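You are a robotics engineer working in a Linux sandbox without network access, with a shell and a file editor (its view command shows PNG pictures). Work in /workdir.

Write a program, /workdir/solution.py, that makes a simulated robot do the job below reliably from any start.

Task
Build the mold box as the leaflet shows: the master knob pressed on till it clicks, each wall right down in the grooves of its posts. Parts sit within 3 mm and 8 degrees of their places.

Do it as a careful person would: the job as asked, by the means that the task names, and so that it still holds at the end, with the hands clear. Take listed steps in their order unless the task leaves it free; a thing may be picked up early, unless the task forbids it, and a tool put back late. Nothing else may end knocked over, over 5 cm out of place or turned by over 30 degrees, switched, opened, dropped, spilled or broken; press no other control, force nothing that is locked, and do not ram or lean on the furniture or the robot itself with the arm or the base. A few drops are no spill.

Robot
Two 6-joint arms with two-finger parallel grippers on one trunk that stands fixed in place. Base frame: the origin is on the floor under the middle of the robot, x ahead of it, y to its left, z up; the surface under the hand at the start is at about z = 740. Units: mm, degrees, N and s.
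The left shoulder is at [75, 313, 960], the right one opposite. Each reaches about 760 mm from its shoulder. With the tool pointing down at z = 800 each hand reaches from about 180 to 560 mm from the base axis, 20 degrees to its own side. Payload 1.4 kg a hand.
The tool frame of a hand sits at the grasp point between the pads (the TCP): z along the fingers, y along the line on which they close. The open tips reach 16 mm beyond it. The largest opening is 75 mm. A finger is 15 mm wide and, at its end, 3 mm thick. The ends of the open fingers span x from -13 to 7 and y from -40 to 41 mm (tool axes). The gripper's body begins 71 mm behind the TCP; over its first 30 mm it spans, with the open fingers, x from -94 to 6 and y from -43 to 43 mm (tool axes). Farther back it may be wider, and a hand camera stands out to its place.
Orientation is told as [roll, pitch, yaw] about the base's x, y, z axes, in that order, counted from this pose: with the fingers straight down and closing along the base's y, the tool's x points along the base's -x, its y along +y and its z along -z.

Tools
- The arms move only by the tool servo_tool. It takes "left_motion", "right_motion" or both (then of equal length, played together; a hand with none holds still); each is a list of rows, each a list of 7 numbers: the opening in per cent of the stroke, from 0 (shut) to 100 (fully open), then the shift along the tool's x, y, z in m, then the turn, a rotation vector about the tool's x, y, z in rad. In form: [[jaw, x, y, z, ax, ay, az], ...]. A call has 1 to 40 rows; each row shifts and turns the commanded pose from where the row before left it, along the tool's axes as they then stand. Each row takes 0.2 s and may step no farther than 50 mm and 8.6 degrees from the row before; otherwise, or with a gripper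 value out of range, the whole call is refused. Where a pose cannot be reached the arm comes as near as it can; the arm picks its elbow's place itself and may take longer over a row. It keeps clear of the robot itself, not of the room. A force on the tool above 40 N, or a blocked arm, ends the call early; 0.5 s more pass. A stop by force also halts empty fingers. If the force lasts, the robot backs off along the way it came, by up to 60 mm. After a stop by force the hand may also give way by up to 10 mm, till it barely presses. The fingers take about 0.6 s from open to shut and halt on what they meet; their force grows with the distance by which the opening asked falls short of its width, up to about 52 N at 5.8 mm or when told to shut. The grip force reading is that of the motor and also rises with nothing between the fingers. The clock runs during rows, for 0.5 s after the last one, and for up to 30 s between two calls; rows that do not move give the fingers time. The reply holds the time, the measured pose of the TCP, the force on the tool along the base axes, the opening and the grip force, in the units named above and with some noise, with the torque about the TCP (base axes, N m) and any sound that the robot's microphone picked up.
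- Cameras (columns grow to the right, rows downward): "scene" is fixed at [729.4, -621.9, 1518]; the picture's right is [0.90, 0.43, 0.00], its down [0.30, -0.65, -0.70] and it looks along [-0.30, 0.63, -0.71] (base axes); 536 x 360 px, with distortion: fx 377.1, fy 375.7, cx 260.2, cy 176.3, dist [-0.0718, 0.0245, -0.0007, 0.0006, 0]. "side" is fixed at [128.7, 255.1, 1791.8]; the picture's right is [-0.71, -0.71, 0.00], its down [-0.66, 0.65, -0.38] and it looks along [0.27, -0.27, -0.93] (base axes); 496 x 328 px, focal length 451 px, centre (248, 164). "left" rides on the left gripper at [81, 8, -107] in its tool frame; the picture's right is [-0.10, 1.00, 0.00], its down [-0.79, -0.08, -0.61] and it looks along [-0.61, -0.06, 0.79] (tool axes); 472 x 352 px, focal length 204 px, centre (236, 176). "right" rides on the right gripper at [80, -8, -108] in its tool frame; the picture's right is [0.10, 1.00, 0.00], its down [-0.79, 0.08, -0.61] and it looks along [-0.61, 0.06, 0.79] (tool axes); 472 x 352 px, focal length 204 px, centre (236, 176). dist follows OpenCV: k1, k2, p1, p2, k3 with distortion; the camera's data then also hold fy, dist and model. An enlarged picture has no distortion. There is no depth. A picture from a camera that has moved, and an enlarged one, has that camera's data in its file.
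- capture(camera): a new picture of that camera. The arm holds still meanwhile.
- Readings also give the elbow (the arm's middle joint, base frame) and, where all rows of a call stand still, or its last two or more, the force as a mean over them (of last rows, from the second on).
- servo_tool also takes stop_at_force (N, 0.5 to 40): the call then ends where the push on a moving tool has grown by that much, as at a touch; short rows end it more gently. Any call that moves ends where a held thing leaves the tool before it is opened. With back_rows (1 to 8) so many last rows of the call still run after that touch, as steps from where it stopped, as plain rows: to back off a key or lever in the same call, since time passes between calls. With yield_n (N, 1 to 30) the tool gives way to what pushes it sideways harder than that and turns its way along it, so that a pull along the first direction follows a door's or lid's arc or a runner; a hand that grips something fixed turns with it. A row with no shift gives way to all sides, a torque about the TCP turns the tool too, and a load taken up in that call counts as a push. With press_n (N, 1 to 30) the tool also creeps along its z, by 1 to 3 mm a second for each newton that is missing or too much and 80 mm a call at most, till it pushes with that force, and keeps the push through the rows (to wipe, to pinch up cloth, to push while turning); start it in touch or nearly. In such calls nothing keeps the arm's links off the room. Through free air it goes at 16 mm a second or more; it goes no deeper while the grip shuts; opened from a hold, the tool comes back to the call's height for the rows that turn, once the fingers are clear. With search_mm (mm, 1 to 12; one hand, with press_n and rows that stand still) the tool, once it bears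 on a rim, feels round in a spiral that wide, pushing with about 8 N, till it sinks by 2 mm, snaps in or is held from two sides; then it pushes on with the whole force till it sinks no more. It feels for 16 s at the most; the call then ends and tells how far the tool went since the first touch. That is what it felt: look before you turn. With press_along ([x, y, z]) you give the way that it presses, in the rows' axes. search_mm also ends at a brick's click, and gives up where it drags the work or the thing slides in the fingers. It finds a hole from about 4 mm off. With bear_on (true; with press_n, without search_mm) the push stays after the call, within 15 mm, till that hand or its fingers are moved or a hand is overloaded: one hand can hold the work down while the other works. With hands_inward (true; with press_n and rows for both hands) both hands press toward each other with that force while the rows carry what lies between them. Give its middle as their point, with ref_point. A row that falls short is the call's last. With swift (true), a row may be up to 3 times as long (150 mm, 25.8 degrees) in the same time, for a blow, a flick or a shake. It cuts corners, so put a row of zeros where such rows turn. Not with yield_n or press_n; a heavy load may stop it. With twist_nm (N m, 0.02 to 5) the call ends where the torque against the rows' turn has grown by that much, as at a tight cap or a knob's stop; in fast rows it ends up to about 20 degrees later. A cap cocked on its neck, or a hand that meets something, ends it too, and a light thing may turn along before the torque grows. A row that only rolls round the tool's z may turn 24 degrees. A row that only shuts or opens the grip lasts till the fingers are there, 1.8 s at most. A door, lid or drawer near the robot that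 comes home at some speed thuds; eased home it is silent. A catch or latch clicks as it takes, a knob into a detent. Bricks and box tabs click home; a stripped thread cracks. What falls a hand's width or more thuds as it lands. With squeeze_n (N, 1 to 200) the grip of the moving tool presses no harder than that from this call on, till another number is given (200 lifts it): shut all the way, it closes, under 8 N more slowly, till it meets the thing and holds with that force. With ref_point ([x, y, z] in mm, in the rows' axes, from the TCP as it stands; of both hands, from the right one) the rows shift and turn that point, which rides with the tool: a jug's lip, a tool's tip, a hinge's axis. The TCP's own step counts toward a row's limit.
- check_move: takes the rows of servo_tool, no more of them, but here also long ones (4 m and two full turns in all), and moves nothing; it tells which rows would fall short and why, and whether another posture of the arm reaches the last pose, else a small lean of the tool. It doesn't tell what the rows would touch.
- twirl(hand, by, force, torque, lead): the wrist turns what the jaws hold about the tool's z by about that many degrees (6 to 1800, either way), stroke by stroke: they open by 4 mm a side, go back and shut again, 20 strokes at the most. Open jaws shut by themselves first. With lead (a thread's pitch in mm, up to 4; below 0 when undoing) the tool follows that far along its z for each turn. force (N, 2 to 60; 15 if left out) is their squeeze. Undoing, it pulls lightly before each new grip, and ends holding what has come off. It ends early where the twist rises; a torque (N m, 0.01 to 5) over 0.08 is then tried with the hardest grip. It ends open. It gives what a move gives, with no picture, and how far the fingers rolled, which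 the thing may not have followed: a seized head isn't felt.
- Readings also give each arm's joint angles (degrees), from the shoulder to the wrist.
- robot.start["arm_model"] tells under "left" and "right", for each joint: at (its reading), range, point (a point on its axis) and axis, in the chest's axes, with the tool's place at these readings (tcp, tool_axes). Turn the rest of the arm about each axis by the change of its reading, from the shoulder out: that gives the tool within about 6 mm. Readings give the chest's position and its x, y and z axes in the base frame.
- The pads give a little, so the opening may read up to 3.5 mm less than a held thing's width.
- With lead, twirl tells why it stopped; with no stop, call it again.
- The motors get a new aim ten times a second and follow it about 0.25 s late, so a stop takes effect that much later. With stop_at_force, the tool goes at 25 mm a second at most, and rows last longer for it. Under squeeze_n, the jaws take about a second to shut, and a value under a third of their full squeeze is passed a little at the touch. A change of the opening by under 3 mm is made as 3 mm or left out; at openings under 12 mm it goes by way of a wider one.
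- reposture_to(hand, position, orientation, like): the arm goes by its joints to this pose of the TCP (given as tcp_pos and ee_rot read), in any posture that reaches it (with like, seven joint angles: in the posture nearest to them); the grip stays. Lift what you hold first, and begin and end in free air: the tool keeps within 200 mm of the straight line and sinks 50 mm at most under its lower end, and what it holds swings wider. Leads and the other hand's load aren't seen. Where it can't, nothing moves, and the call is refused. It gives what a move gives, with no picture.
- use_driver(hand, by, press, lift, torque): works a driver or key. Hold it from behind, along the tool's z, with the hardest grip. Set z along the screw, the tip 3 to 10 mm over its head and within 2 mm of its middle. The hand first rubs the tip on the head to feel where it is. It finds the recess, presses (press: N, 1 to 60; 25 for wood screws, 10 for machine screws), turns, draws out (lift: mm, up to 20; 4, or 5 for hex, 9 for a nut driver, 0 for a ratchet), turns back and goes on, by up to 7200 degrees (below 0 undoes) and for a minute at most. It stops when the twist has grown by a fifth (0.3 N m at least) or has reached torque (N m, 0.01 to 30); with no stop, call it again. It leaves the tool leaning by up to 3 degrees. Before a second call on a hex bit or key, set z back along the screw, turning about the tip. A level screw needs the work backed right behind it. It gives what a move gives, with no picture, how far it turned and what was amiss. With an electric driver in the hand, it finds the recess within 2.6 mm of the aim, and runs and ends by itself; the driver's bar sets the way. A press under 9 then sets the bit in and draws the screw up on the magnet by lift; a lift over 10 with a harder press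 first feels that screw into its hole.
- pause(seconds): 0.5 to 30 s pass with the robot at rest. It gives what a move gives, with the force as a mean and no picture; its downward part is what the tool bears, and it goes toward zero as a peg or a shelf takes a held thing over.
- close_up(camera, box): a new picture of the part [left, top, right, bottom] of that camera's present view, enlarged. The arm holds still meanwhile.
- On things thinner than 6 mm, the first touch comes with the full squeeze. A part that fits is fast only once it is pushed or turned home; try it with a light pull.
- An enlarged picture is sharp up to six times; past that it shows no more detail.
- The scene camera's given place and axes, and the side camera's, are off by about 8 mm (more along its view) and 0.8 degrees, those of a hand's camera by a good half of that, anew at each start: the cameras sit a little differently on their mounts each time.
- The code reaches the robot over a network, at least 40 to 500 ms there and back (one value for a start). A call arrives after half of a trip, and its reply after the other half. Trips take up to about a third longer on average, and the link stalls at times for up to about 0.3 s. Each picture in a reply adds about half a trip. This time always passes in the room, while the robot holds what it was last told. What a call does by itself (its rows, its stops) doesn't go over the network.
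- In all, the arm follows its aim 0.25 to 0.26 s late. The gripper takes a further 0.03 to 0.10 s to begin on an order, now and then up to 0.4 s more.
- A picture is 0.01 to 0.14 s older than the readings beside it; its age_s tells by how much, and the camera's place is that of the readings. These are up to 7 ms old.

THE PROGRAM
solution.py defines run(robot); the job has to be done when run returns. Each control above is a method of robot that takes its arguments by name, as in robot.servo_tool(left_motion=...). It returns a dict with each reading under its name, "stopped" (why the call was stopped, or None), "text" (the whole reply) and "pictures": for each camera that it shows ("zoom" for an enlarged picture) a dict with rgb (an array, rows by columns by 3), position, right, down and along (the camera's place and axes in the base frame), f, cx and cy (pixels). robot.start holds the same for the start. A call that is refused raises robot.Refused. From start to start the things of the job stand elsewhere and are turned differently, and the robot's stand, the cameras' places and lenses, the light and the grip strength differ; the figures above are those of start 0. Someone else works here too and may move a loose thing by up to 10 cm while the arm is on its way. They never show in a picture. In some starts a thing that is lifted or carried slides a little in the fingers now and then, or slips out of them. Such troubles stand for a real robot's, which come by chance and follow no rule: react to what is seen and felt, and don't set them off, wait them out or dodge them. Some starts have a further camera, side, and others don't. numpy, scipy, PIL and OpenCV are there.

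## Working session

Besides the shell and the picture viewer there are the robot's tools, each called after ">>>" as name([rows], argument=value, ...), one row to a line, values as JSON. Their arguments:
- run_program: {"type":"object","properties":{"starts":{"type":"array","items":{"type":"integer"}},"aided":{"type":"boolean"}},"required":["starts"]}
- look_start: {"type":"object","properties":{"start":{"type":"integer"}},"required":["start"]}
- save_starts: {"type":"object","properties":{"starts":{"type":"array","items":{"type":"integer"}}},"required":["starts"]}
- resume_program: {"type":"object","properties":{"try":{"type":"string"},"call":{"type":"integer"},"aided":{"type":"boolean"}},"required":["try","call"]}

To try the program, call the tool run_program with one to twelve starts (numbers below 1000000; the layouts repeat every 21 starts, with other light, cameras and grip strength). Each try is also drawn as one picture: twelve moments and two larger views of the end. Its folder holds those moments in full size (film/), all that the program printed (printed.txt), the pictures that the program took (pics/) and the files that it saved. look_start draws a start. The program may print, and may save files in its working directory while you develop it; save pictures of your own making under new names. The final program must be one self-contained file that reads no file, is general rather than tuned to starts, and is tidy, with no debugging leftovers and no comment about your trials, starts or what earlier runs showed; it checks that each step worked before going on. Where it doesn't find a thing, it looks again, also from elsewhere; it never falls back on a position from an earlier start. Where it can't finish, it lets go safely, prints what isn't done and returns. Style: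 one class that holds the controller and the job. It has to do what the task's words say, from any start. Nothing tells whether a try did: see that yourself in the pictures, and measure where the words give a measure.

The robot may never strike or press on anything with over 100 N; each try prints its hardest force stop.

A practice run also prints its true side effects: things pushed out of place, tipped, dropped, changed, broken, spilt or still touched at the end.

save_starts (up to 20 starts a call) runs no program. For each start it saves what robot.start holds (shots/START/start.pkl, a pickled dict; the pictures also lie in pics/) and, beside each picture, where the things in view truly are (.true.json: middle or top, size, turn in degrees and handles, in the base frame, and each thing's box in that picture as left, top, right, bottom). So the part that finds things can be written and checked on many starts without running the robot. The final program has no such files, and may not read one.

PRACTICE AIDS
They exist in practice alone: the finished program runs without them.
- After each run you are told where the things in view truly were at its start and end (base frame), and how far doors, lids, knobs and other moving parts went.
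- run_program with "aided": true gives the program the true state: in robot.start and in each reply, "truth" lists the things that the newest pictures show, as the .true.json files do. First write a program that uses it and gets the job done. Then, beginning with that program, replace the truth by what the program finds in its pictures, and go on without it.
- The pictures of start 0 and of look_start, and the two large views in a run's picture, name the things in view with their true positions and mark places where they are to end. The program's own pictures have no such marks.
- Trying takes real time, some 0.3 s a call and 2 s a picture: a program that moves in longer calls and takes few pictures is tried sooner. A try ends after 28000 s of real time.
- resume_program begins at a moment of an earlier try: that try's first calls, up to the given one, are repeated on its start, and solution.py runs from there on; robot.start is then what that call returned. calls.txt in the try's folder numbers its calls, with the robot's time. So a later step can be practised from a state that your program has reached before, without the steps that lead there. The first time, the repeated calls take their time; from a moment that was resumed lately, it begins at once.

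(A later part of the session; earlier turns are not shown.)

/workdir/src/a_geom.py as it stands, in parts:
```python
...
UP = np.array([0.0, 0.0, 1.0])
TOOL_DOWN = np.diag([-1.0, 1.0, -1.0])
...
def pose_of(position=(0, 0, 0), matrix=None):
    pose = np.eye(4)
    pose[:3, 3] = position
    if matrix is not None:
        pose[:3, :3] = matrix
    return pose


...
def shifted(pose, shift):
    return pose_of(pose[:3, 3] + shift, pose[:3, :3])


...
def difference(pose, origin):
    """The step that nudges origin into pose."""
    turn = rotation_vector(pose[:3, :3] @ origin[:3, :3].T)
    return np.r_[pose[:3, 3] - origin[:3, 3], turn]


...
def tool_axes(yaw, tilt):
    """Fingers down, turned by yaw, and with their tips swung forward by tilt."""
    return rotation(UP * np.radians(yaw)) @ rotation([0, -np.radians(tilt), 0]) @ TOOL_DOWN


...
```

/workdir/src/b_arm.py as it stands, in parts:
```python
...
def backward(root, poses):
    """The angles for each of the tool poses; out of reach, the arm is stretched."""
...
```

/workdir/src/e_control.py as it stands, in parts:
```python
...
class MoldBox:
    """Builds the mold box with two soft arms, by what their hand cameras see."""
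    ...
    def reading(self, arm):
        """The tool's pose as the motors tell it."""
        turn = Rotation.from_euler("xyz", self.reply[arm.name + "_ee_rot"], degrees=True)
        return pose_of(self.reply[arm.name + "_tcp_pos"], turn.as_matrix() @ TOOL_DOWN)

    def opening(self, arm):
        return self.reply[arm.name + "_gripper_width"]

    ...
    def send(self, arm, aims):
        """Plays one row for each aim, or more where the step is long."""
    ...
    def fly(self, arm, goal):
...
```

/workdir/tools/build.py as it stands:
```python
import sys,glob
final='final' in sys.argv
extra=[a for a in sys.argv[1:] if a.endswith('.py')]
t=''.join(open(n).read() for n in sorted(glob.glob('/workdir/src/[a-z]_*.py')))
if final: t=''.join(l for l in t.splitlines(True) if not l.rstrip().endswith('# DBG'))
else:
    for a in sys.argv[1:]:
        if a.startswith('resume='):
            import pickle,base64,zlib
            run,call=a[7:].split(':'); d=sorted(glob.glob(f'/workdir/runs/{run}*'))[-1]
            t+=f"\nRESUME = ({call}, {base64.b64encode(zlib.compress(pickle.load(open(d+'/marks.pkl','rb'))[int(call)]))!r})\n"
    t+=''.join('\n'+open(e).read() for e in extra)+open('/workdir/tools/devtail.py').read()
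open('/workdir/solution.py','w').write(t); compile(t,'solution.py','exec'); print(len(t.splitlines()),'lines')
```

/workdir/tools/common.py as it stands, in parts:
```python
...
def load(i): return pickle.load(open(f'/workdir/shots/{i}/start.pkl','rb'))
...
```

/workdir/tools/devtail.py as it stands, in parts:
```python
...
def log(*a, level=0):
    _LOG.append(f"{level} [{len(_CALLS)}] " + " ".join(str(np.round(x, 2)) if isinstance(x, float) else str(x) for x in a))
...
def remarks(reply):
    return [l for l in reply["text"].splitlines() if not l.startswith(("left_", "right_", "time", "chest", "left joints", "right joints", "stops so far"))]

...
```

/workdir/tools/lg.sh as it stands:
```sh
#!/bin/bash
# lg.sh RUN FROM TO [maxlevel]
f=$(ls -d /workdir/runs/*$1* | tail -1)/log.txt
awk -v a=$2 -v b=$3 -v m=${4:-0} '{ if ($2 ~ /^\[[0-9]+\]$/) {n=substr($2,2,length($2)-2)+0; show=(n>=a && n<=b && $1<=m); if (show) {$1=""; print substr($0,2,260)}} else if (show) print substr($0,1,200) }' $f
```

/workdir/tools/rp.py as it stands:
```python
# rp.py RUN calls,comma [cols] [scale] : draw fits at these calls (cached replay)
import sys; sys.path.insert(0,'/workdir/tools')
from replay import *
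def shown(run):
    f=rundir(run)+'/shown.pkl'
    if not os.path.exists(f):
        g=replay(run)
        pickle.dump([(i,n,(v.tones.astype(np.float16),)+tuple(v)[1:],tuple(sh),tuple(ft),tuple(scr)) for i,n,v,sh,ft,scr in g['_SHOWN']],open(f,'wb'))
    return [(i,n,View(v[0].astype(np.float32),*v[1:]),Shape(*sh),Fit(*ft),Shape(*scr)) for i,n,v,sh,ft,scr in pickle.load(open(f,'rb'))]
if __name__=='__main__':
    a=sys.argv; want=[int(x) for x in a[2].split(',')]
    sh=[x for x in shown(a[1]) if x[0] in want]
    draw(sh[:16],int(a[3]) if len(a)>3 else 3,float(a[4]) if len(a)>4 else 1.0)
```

```bash
cd /workdir && tools/lg.sh 024 0 200 | cut -c1-170
```

```text
[1] watch 5 0.62
[4] both [-0.54 -0.86 0.54 2.05 0.16 -0.84] 0.77 184
[4] over [-1.61 -2.11 30.47 -2.51 -0.01 -0. ]
[8] both [ 0.63 0.2 -0.68 -0.68 0.11 0.72] 0.63 183
[8] over [-0.76 -1.72 15.12 1.04 0.32 -0. ]
[12] both [-0.44 -0.03 0.48 0.98 -0.01 0.67] 0.81 180
[12] over [-0.29 0.46 12.12 -0.49 -0.1 -0. ]
[14] bear [0. 0. 5.] (0, 0, 0) [ 0.65 -0.04 8.96 -0.09 -0.19 -0.03] [-2.3, -1.7, 1.5]
[15] bear [0. 0. 8.] [-0. 0. -2.5] [-0.02 -0.4 2.07 -0.22 -0.03 0.32] [1.6, 0.8, 1.7]
[15] TRIAL 0 [0. 0.] True 2
[20] bear [0. 0. 5.] (0, 0, 0) [ 1.07 0.29 8.96 0.09 -0.14 0.15] [-2.4, -2.7, 1.4]
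[21] bear [0. 0. 8.] [-0. -0. -2.5] [-0.07 -0.4 3.25 -0.17 0.09 0.17] [0.1, 0.2, 1.5]
[21] TRIAL 1 [ 0. -0.] True 2
[26] bear [0. 0. 5.] (0, 0, 0) [ 0.68 0.23 9.37 0.2 -0.21 0.09] [2.3, 0.4, 2.9]
[27] bear [0. 0. 8.] [-0. -0. -2.5] [-0.86 -0.61 3.01 -0.25 0.38 0.17] [0.7, 0.3, 0.6]
[27] TRIAL 2 [0.63 0.31] True 2
[32] bear [0. 0. 5.] (0, 0, 0) [ 0.88 -0.34 8.78 0.02 -0.26 -0.19] [-1.2, -1.0, 1.7]
[33] bear [0. 0. 8.] [-0. 0. -2.5] [ 0.34 -0.76 1.7 -0.09 -0.2 -0.03] [2.1, 1.1, 1.5]
[33] TRIAL 3 [-0.38 0.41] True 2
[38] bear [0. 0. 5.] (0, 0, 0) [ 0.43 -0.12 8.96 -0.09 -0.19 0.17] [-0.1, -0.9, 1.3]
[39] bear [0. 0. 8.] [-0. 0. -2.5] [-0.34 -0.43 1.56 -0.32 -0.05 -0.02] [2.1, 1.1, 1.5]
[39] TRIAL 4 [0.26 0.21] True 2
[43] both [-0.24 -0.29 0.17 0.2 -0.2 -0.37] 0.8 183
[43] over [-1.29 -0.89 24.01 -0.68 -0.31 -0. ]
[47] both [ 0.17 0.16 -0.15 0.19 0.08 0.72] 0.8 182
[47] over [-0.44 0.33 15.04 -0.09 0.03 0. ]
[49] bear [0. 0. 5.] (0, 0, 0) [ 1.78 0.47 10.32 0.25 -0.49 -0.02] [3.0, 1.2, 3.0]
[50] bear [0. 0. 8.] [-0. -0. -2.5] [ 1.48 0.38 9.81 0.14 -0.43 0.24] [3.9, 2.4, 4.7]
[51] bear [-0.07 0.07 8. ] [-0. -0. -2.5] [ 1.49 0.33 10.07 0.09 -0.24 0.34] [4.0, 3.4, 5.0]
[52] bear [ 0.02 -0.2 8. ] [-0. -0. -2.5] [ 1.41 -0.53 9.58 0.09 -0.24 0.24] [3.9, 3.5, 5.4]
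[53] bear [0.18 0.24 8. ] [-0. 0. -2.5] [ 1.18 0.49 9.97 0.15 -0.12 0.38] [2.2, 2.0, 4.0]
[54] bear [-0.39 -0.07 8. ] [-0. -0. -2.5] [-0.94 0.33 10.07 0. 0.04 0.34] [3.5, 3.2, 5.6]
[55] bear [ 0.42 -0.27 8. ] [ 0. -0. -2.5] [ 0.26 -0.93 1.97 -0.34 -0.06 0.37] [5.1, 3.7, 2.6]
[55] TRIAL 5 [0. 0.] True 7
[60] bear [0. 0. 5.] (0, 0, 0) [ 1.49 -0.57 9.37 -0.09 -0.29 -0.04] [0.7, -0.3, 1.6]
[61] bear [0. 0. 8.] [-0. 0. -2.5] [ 0.12 -0.85 1.99 -0.31 -0.16 0.27] [1.2, 1.3, 1.2]
[61] TRIAL 6 [-0. -0.] True 2
[66] bear [0. 0. 5.] (0, 0, 0) [ 0.69 -1.15 6.56 -0.49 -0.2 0.09] [-2.1, -2.0, 0.4]
[67] bear [0. 0. 8.] [-0. 0. -2.5] [ 0.2 -1.34 6.06 -0.43 -0.08 0.13] [0.8, -0.4, 2.4]
[68] bear [-0.07 0.07 8. ] [-0. 0. -2.5] [ 0.13 -1.01 5.68 -0.31 -0.15 0.17] [-4.0, -3.4, 4.0]
[69] bear [ 0.02 -0.2 8. ] [-0. 0. -2.5] [-0.03 -0.88 5.76 -0.43 -0.09 0.23] [-9.9, -8.9, 2.6]
[70] bear [0.18 0.24 8. ] [ 0. 0. -2.5] [ 0.48 -1.04 6.29 -0.29 -0.25 0.17] [9.8, 6.2, 3.2]
[71] bear [-0.39 -0.07 8. ] [-0. 0. -2.5] [ 0.17 -1.1 5.78 -0.23 -0.13 0.22] [-4.1, -2.1, 2.9]
[72] bear [ 0.42 -0.27 8. ] [ 0. 0. -2.5] [ 0.53 -1.1 6.07 -0.31 -0.15 0.17] [3.6, 2.9, 3.5]
[73] bear [-0.16 0.58 8. ] [-0. 0. -2.5] [ 0.52 -0.83 6.1 -0.26 -0.34 0.07] [5.3, 3.8, 3.8]
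[74] bear [-0.32 -0.62 8. ] [-0. 0. -2.5] [ 0.52 -0.94 6.29 -0.28 -0.25 0.27] [9.9, 7.9, 2.5]
[75] bear [0.75 0.27 8. ] [ 0. 0. -2.5] [ 0.37 -1.1 6.04 -0.37 0.04 0.08] [-0.3, -1.0, 3.1]
[76] bear [-0.83 0.34 8. ] [-0. 0. -2.5] [ 0.27 -1.31 5.79 -0.37 -0.28 0.13] [-3.0, -0.5, 3.9]
[77] bear [ 0.42 -0.91 8. ] [ 0. 0. -2.5] [ 0.06 -1.14 5.56 -0.43 -0.09 0.23] [-10.8, -9.0, 3.4]
[78] bear [0.33 1.05 8. ] [ 0. 0. -2.5] [ 0.31 -0.88 6.07 -0.32 -0.15 0.17] [2.0, 2.0, 2.7]
[78] TRIAL 7 [-0.34 0.42] False 13
[83] bear [0. 0. 5.] (0, 0, 0) [ 0.3 -0.57 6.35 -0.26 -0.03 0.02] [-1.8, -1.5, 1.4]
[84] bear [0. 0. 8.] [-0. 0. -2.5] [-0.22 -0.53 5.86 -0.34 -0.06 0.17] [-3.4, -2.0, 2.6]
[85] bear [-0.07 0.07 8. ] [ 0. 0. -2.5] [-0.43 -0.46 5.89 -0.23 -0.13 0.32] [-3.3, -3.3, 3.1]
[86] bear [ 0.02 -0.2 8. ] [ 0. 0. -2.5] [-0.07 -0.73 6.2 -0.2 -0.22 0.22] [5.8, 3.4, 3.2]
[87] bear [0.18 0.24 8. ] [ 0. 0. -2.5] [-0.23 -0.39 6.05 -0.28 0.06 0.32] [2.0, 1.1, 3.8]
[88] bear [-0.39 -0.07 8. ] [-0. 0. -2.5] [-0.12 -0.58 6.3 -0.2 -0.23 0.32] [6.1, 3.6, 3.3]
[89] bear [ 0.42 -0.27 8. ] [ 0. 0. -2.5] [-0.33 -0.54 5.96 -0.2 0.09 0.26] [2.2, 2.1, 3.0]
[90] bear [-0.16 0.58 8. ] [ 0. 0. -2.5] [-0.5 -0.14 5.77 -0.34 -0.06 0.37] [-6.1, -5.5, 1.7]
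[91] bear [-0.32 -0.62 8. ] [ 0. -0. -2.5] [-0.43 -0.91 5.75 -0.46 0.01 0.33] [-6.4, -3.8, 2.4]
[92] bear [0.75 0.27 8. ] [ 0. 0. -2.5] [-0.22 -0.44 5.95 -0.37 0.04 0.27] [3.4, 2.4, 2.9]
[93] bear [-0.83 0.34 8. ] [-0. 0. -2.5] [-0.86 -0.16 5.68 -0.26 -0.04 0.32] [-8.2, -6.4, 3.1]
[94] bear [ 0.42 -0.91 8. ] [ 0. -0. -2.5] [ 0.2 -2.64 5.67 -0.43 -0.09 0.23] [-7.8, -5.0, 3.4]
[95] bear [0.33 1.05 8. ] [ 0. 0. -2.5] [ 0.14 -0.32 6.22 -0.4 0.13 0.28] [6.7, 3.9, 3.1]
[95] TRIAL 8 [ 0.03 -0.2 ] False 13
[100] bear [0. 0. 5.] (0, 0, 0) [ 0.71 -0.48 6. -0.03 -0.17 0.1 ] [-1.0, -1.3, 3.2]
[101] bear [0. 0. 8.] [-0. 0. -2.5] [ 0.13 -0.33 5.98 -0.08 0.02 0.3 ] [0.5, 0.4, 3.2]
[102] bear [-0.07 0.07 8. ] [-0. 0. -2.5] [ 0.33 -0.26 5.87 -0.17 -0.01 0.16] [1.6, 0.3, 3.7]
[103] bear [ 0.02 -0.2 8. ] [-0. 0. -2.5] [ 0.1 -0.83 5.63 -0.34 0.25 0.12] [-10.5, -8.7, 2.6]
[104] bear [0.18 0.24 8. ] [ 0. 0. -2.5] [ 0.54 -0.57 6.04 -0.37 0.04 0.18] [1.2, 0.7, 2.7]
[105] bear [-0.39 -0.07 8. ] [-0. 0. -2.5] [ 0.16 -0.43 5.67 -0.26 -0.03 0.22] [-3.3, -3.4, 2.8]
[106] bear [ 0.42 -0.27 8. ] [ 0. 0. -2.5] [ 0.52 -1.49 6.37 -0.25 -0.03 0.22] [4.4, 3.3, 1.9]
[107] bear [-0.16 0.58 8. ] [-0. 0. -2.5] [ 0.39 -0.59 5.75 -0.29 0.06 0.12] [-5.0, -2.3, 3.8]
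[108] bear [-0.32 -0.62 8. ] [-0. -0. -2.5] [-0.01 -0.57 5.67 -0.34 -0.06 0.37] [-9.6, -7.5, 3.0]
[109] bear [0.75 0.27 8. ] [ 0. 0. -2.5] [ 0.49 -0.53 6.06 -0.34 -0.06 0.07] [2.2, 1.0, 3.4]
[110] bear [-0.83 0.34 8. ] [-0. 0. -2.5] [ 0.1 -0.37 5.98 -0.49 -0.21 0.09] [-4.6, -4.0, 2.7]
[111] bear [ 0.42 -0.91 8. ] [ 0. -0. -2.5] [ 0.9 -1.53 6.45 -0.43 -0.08 0.13] [8.6, 5.7, 1.1]
[112] bear [0.33 1.05 8. ] [-0. 0. -2.5] [ 0.69 -1.24 5.44 -0.46 0.01 0.13] [-4.6, -3.6, 3.8]
[112] TRIAL 9 [-0.55 -0.18] True 13
[114] cpu 16.89
```

```bash
cd /workdir && grep -B1 -E "seated|grip" runs/022*/log.txt | cut -c1-150 | grep -E "seated|both|grip"; python3 - <<'E'
import pickle
s,c=pickle.load(open('/workdir/runs/022_start0/calls.pkl','rb'))
print(len(c), c[-1][2]['time'] if 'time' in c[-1][2] else None)
import collections
print(collections.Counter(x[0] for x in c))
r=[x for x in c if x[0]=='servo_tool'][-1][2]; print(r.keys()); print(r['text'])
E
```

```text
0 [8] grip 39.9 51.8 [-1.83 -0.02 -4.98]
0 [43] both [-0.72  0.22  0.11 -0.39 -1.83  0.28] 0.74 177
0 [43] seated [ 0.74 -0.23  0.33 -0.16 -1.85 -0.34]
0 [54] grip 21.2 52.0 [ 0.39 -0.35  2.12]
0 [73] both [-0.13  0.01  0.24 -0.06  0.03  0.04] 0.9 280
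0 [73] seated [-0.04 -0.34  0.86  0.08 -0.36  0.37]
0 [85] grip 21.0 51.6 [ 0.45 -0.94 -0.56]
0 [111] both [-0.33 -0.    0.42  0.04 -0.12  0.19] 0.96 358
0 [111] seated [ 0.25 -0.15  0.93 -0.19  0.03  0.38]
0 [122] grip 21.4 51.9 [ 0.16  0.39 -1.8 ]
0 [140] both [0.69 0.03 0.23 0.03 1.12 0.42] 0.92 193
0 [140] seated [-0.83  0.22  1.14  0.14  1.09 -0.1 ]
0 [170] grip 21.4 51.9 [-0.56  0.85 -1.55]
0 [191] both [-0.19 -0.08  0.02  0.2  -0.22  0.3 ] 0.94 198
0 [191] seated [ 0.1   0.28  1.29 -0.21 -0.04 -0.09]
0 [202] grip 2.9 51.9 [-1.13  0.06 -0.93]
0 [228] both [ 0.74  0.63  1.94 -0.82 -1.13  0.1 ] 0.74 53
0 [228] seated [-0.55  1.29 -0.85  0.7  -1.39  0.78]
0 [238] grip 2.9 52.3 [-0.73  1.29 -0.98]
0 [265] both [-2.05 -3.83 -2.15  4.23  0.16 -1.67] 0.76 138
0 [265] seated [ 2.71  9.   -3.07 -3.02 -0.29  0.67]
0 [276] grip 3.1 52.0 [-0.39 -0.15 -0.91]
0 [298] both [ 1.59 -0.38  0.32  0.38  0.43 -0.08] 0.69 62
0 [298] seated [-0.46 -0.22 -0.21 -0.32  0.11  0.4 ]
0 [309] grip 3.1 52.4 [-0.03  0.55 -0.56]
0 [333] both [ 0.74  0.11 -0.8  -0.17 -1.28  0.13] 0.8 174
0 [333] seated [ 1.46 -1.46 33.07 -0.7  -1.46  0.28]
336 822.2
Counter({'servo_tool': 227, 'close_up': 108, 'capture': 1})
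dict_keys(['stopped', 'text', 'time', 'left_tcp_pos', 'left_ee_rot', 'left_contact_force', 'left_ft_torque', 'left_gripper_width', 'left_grasp_force', 'left_joint angles', 'left_elbow', 'right_tcp_pos', 'right_ee_rot', 'right_contact_force', 'right_ft_torque', 'right_gripper_width', 'right_grasp_force', 'right_joint angles', 'right_elbow', "left joints allow a turn about the tool's z of", 'chest position', 'chest axes', 'pictures'])
time: 822.2
left_tcp_pos: [523.4, -4.4, 876.1]
left_ee_rot: [-0.4, -27.1, 0.1]
left_contact_force: [-8.8, 6.8, -2.8]
left_ft_torque: [-0.09, -0.07, -0.01]
left_gripper_width: 16.2
left_grasp_force: 0.1
left_joint angles: [35.4, 57.7, 0.0, 43.6, 55.9, 105.0, 32.3]
left_elbow: [258.0, 158.9, 1101.1]
right_tcp_pos: [515.1, -168.7, 931.2]
right_ee_rot: [0.4, -43.8, 89.2]
right_contact_force: [-0.6, -0.8, 0.4]
right_ft_torque: [-0.04, 0.04, -0.07]
right_gripper_width: 33.6
right_grasp_force: 0.1
right_joint angles: [6.0, 42.3, 0.0, 61.5, 70.2, 46.5, -81.0]
right_elbow: [257.0, -278.8, 1155.0]
left joints allow a turn about the tool's z of: [150.0, -80.0]
chest position: [-0.0, 0.1, 960.1]
chest axes: [[1.0, 0.0, 0.0], [0.0, 1.0, 0.0], [0.0, 0.0, 1.0]]
```

```bash
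cd /workdir && python3 tools/rp.py 022 216,228,298 3 0.9 2>&1 | tail -2
```

```text
(no output)
```

View /workdir/tmp/a.png

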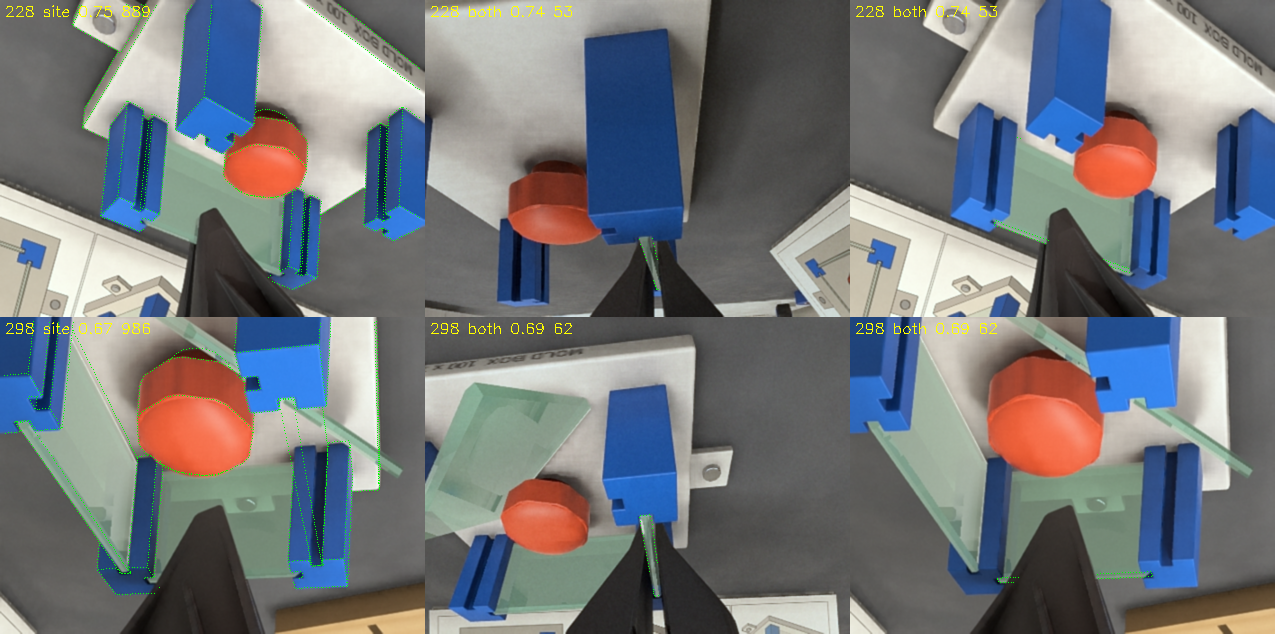

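```bash
cd /workdir && cat > exp/x5.py <<'E'
def _build(self):
    arm=[a for a in self.arms if a.held][0]
    P=[pose_of((420,150*arm.side,900),tool_axes(-10*arm.side,20)),pose_of((330,380*arm.side,950),tool_axes(10*arm.side,5)),pose_of((450,60*arm.side,930),tool_axes(-40*arm.side,35))]
    def seq(tag):
        for p in P:
            self.fly(arm,p); self.send(arm,[arm.aim]*2)
            log(tag, np.degrees(backward(arm.root,self.reading(arm))-backward(arm.root,arm.aim)))
    seq('warm'); seq('A')
    for k in range(2):
        rows=[[0,0.01,0.01,-0.004,0.03,0.02,0.02]]*6
        self.reply=self.robot.servo_tool(**{arm.name+'_motion':rows},stop_at_force=0.5)
        log('stop',self.reply['stopped'],remarks(self.reply))
        arm.aim=self.reading(arm)
        if k==0: seq('noresync')
        goal=shifted(self.reading(arm),UP*10)
        rpy=Rotation.from_matrix(goal[:3,:3]@TOOL_DOWN).as_euler('xyz',degrees=True)
        t=self.reply['time']; j=self.reply[arm.name+'_joint angles']
        self.reply=self.robot.reposture_to(hand=arm.name,position=goal[:3,3].tolist(),orientation=rpy.tolist(),like=j)
        log('rep',self.reply['stopped'],remarks(self.reply),self.reply['time']-t,j,self.reply[arm.name+'_joint angles'],difference(self.reading(arm),goal)*[1,1,1,57.3,57.3,57.3],self.opening(arm))
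        arm.aim=goal
        seq('B')
MoldBox.build=_build
E
python3 tools/build.py exp/x5.py resume=022:66
```

```text
1644 lines
```

>>> resume_program(try="022_start0", call=66)

```text
start 0: the program ran to its end; ended at 199 s after 34 calls; force stops 0; side effects: mb master is still touched; picture: runs/025_start0/film.png
truly, at the start (base frame, mm): corner post middle [370.0, -3.0, 765.0], turned 109.0 degrees; corner post middle [462.0, -73.0, 765.0], turned -79.0 degrees; corner post middle [415.0, -132.0, 765.0], turned 91.0 degrees; corner post middle [613.0, -291.0, 765.0], turned 82.0 degrees; long mold wall middle [367.0, 267.0, 769.0], turned -72.0 degrees; short mold wall middle [409.0, 281.0, 769.0], turned -72.0 degrees; long mold wall middle [451.0, 294.0, 769.0], turned -72.0 degrees; short mold wall middle [493.0, 307.0, 769.0], turned -72.0 degrees; master knob middle [618.0, -132.0, 755.0], turned 66.0 degrees; wall holder middle [430.0, 287.0, 748.0], turned -72.0 degrees
truly, at the end (base frame, mm): corner post middle [370.0, -3.0, 765.0], turned 109.0 degrees; corner post middle [462.0, -73.0, 765.0], turned -79.0 degrees; corner post middle [415.0, -132.0, 765.0], turned 91.0 degrees; corner post middle [613.0, -291.0, 765.0], turned 82.0 degrees; long mold wall middle [367.0, 267.0, 769.0], turned -72.0 degrees; short mold wall middle [409.0, 281.0, 769.0], turned -72.0 degrees; long mold wall middle [451.0, 294.0, 769.0], turned -72.0 degrees; short mold wall middle [493.0, 307.0, 769.0], turned -72.0 degrees; master knob middle [461.0, -54.0, 926.0], turned 85.0 degrees; wall holder middle [430.0, 287.0, 748.0], turned -72.0 degrees; leaflet middle [778.0, 65.0, 873.0], turned -94.0 degrees
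```

```bash
cd /workdir && tools/lg.sh 025 0 200 | cut -c1-330
```

```text
[2] warm [-0.18 0.3 0.14 0.12 0.36 0.18]
[4] warm [ 0.18 0.08 0.05 -0.46 -0.24 -0.32]
[6] warm [-0.28 0.01 -0.74 1.01 -0.13 -0.15]
[8] A [ 0.18 -0.1 0.22 -0.12 0.1 0.17]
[10] A [ 0.02 0.31 0.04 -0.39 -0.36 -0.25]
[12] A [-0.05 -0.19 -0.26 0.52 -0.22 -0.19]
[13] stop stopped in row 1 (right hand): the force on the tool changed by as much as was asked; the commanded pose now lies on the row's line, as far along as the tool got ["stopped in row 1 (right hand): the force on the tool changed by as much as was asked; 
[15] noresync [ 0.27 -0.06 -0.34 -0.36 0.27 0.34]
[17] noresync [ 0.28 0.89 -0.37 -0.54 0.07 0.08]
[19] noresync [-0.03 -0.25 -0. -0.14 0.16 0.08]
[20] rep None [] 1.2 [30.9, 20.4, 0.0, 95.8, 28.0, 85.1, -7.0] [30.8, 20.3, 0.0, 94.6, 30.0, 85.1, -7.0] [-0.9 -1.5 -5.9 -0.32 0.64 -0.08] 39.9
[22] B [ 0.1 -0.19 -0.35 0.39 0.3 0.54]
[24] B [ 0.05 0.19 -0.08 -0.24 -0.14 -0.08]
[26] B [-0.19 -0.19 -0.41 0.77 -0.25 -0.06]
[27] stop stopped in row 1 (right hand): the force on the tool changed by as much as was asked; the commanded pose now lies on the row's line, as far along as the tool got ["stopped in row 1 (right hand): the force on the tool changed by as much as was asked; 
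[28] rep None [] 1.2 [30.8, 20.4, 0.0, 96.0, 28.8, 85.6, -6.7] [30.8, 20.4, 0.0, 94.7, 30.9, 85.7, -6.7] [-1.3 -1.1 -5.6 -0.38 0.6 -0.04] 39.9
[30] B [ 0.22 -0.22 -0.34 0.56 0.09 0.14]
[32] B [ 0.16 0.45 -0.4 -0.09 -0.25 -0.19]
[34] B [-0.2 -0.24 -0.46 0.88 -0.16 -0.22]
[34] cpu 0.42
```

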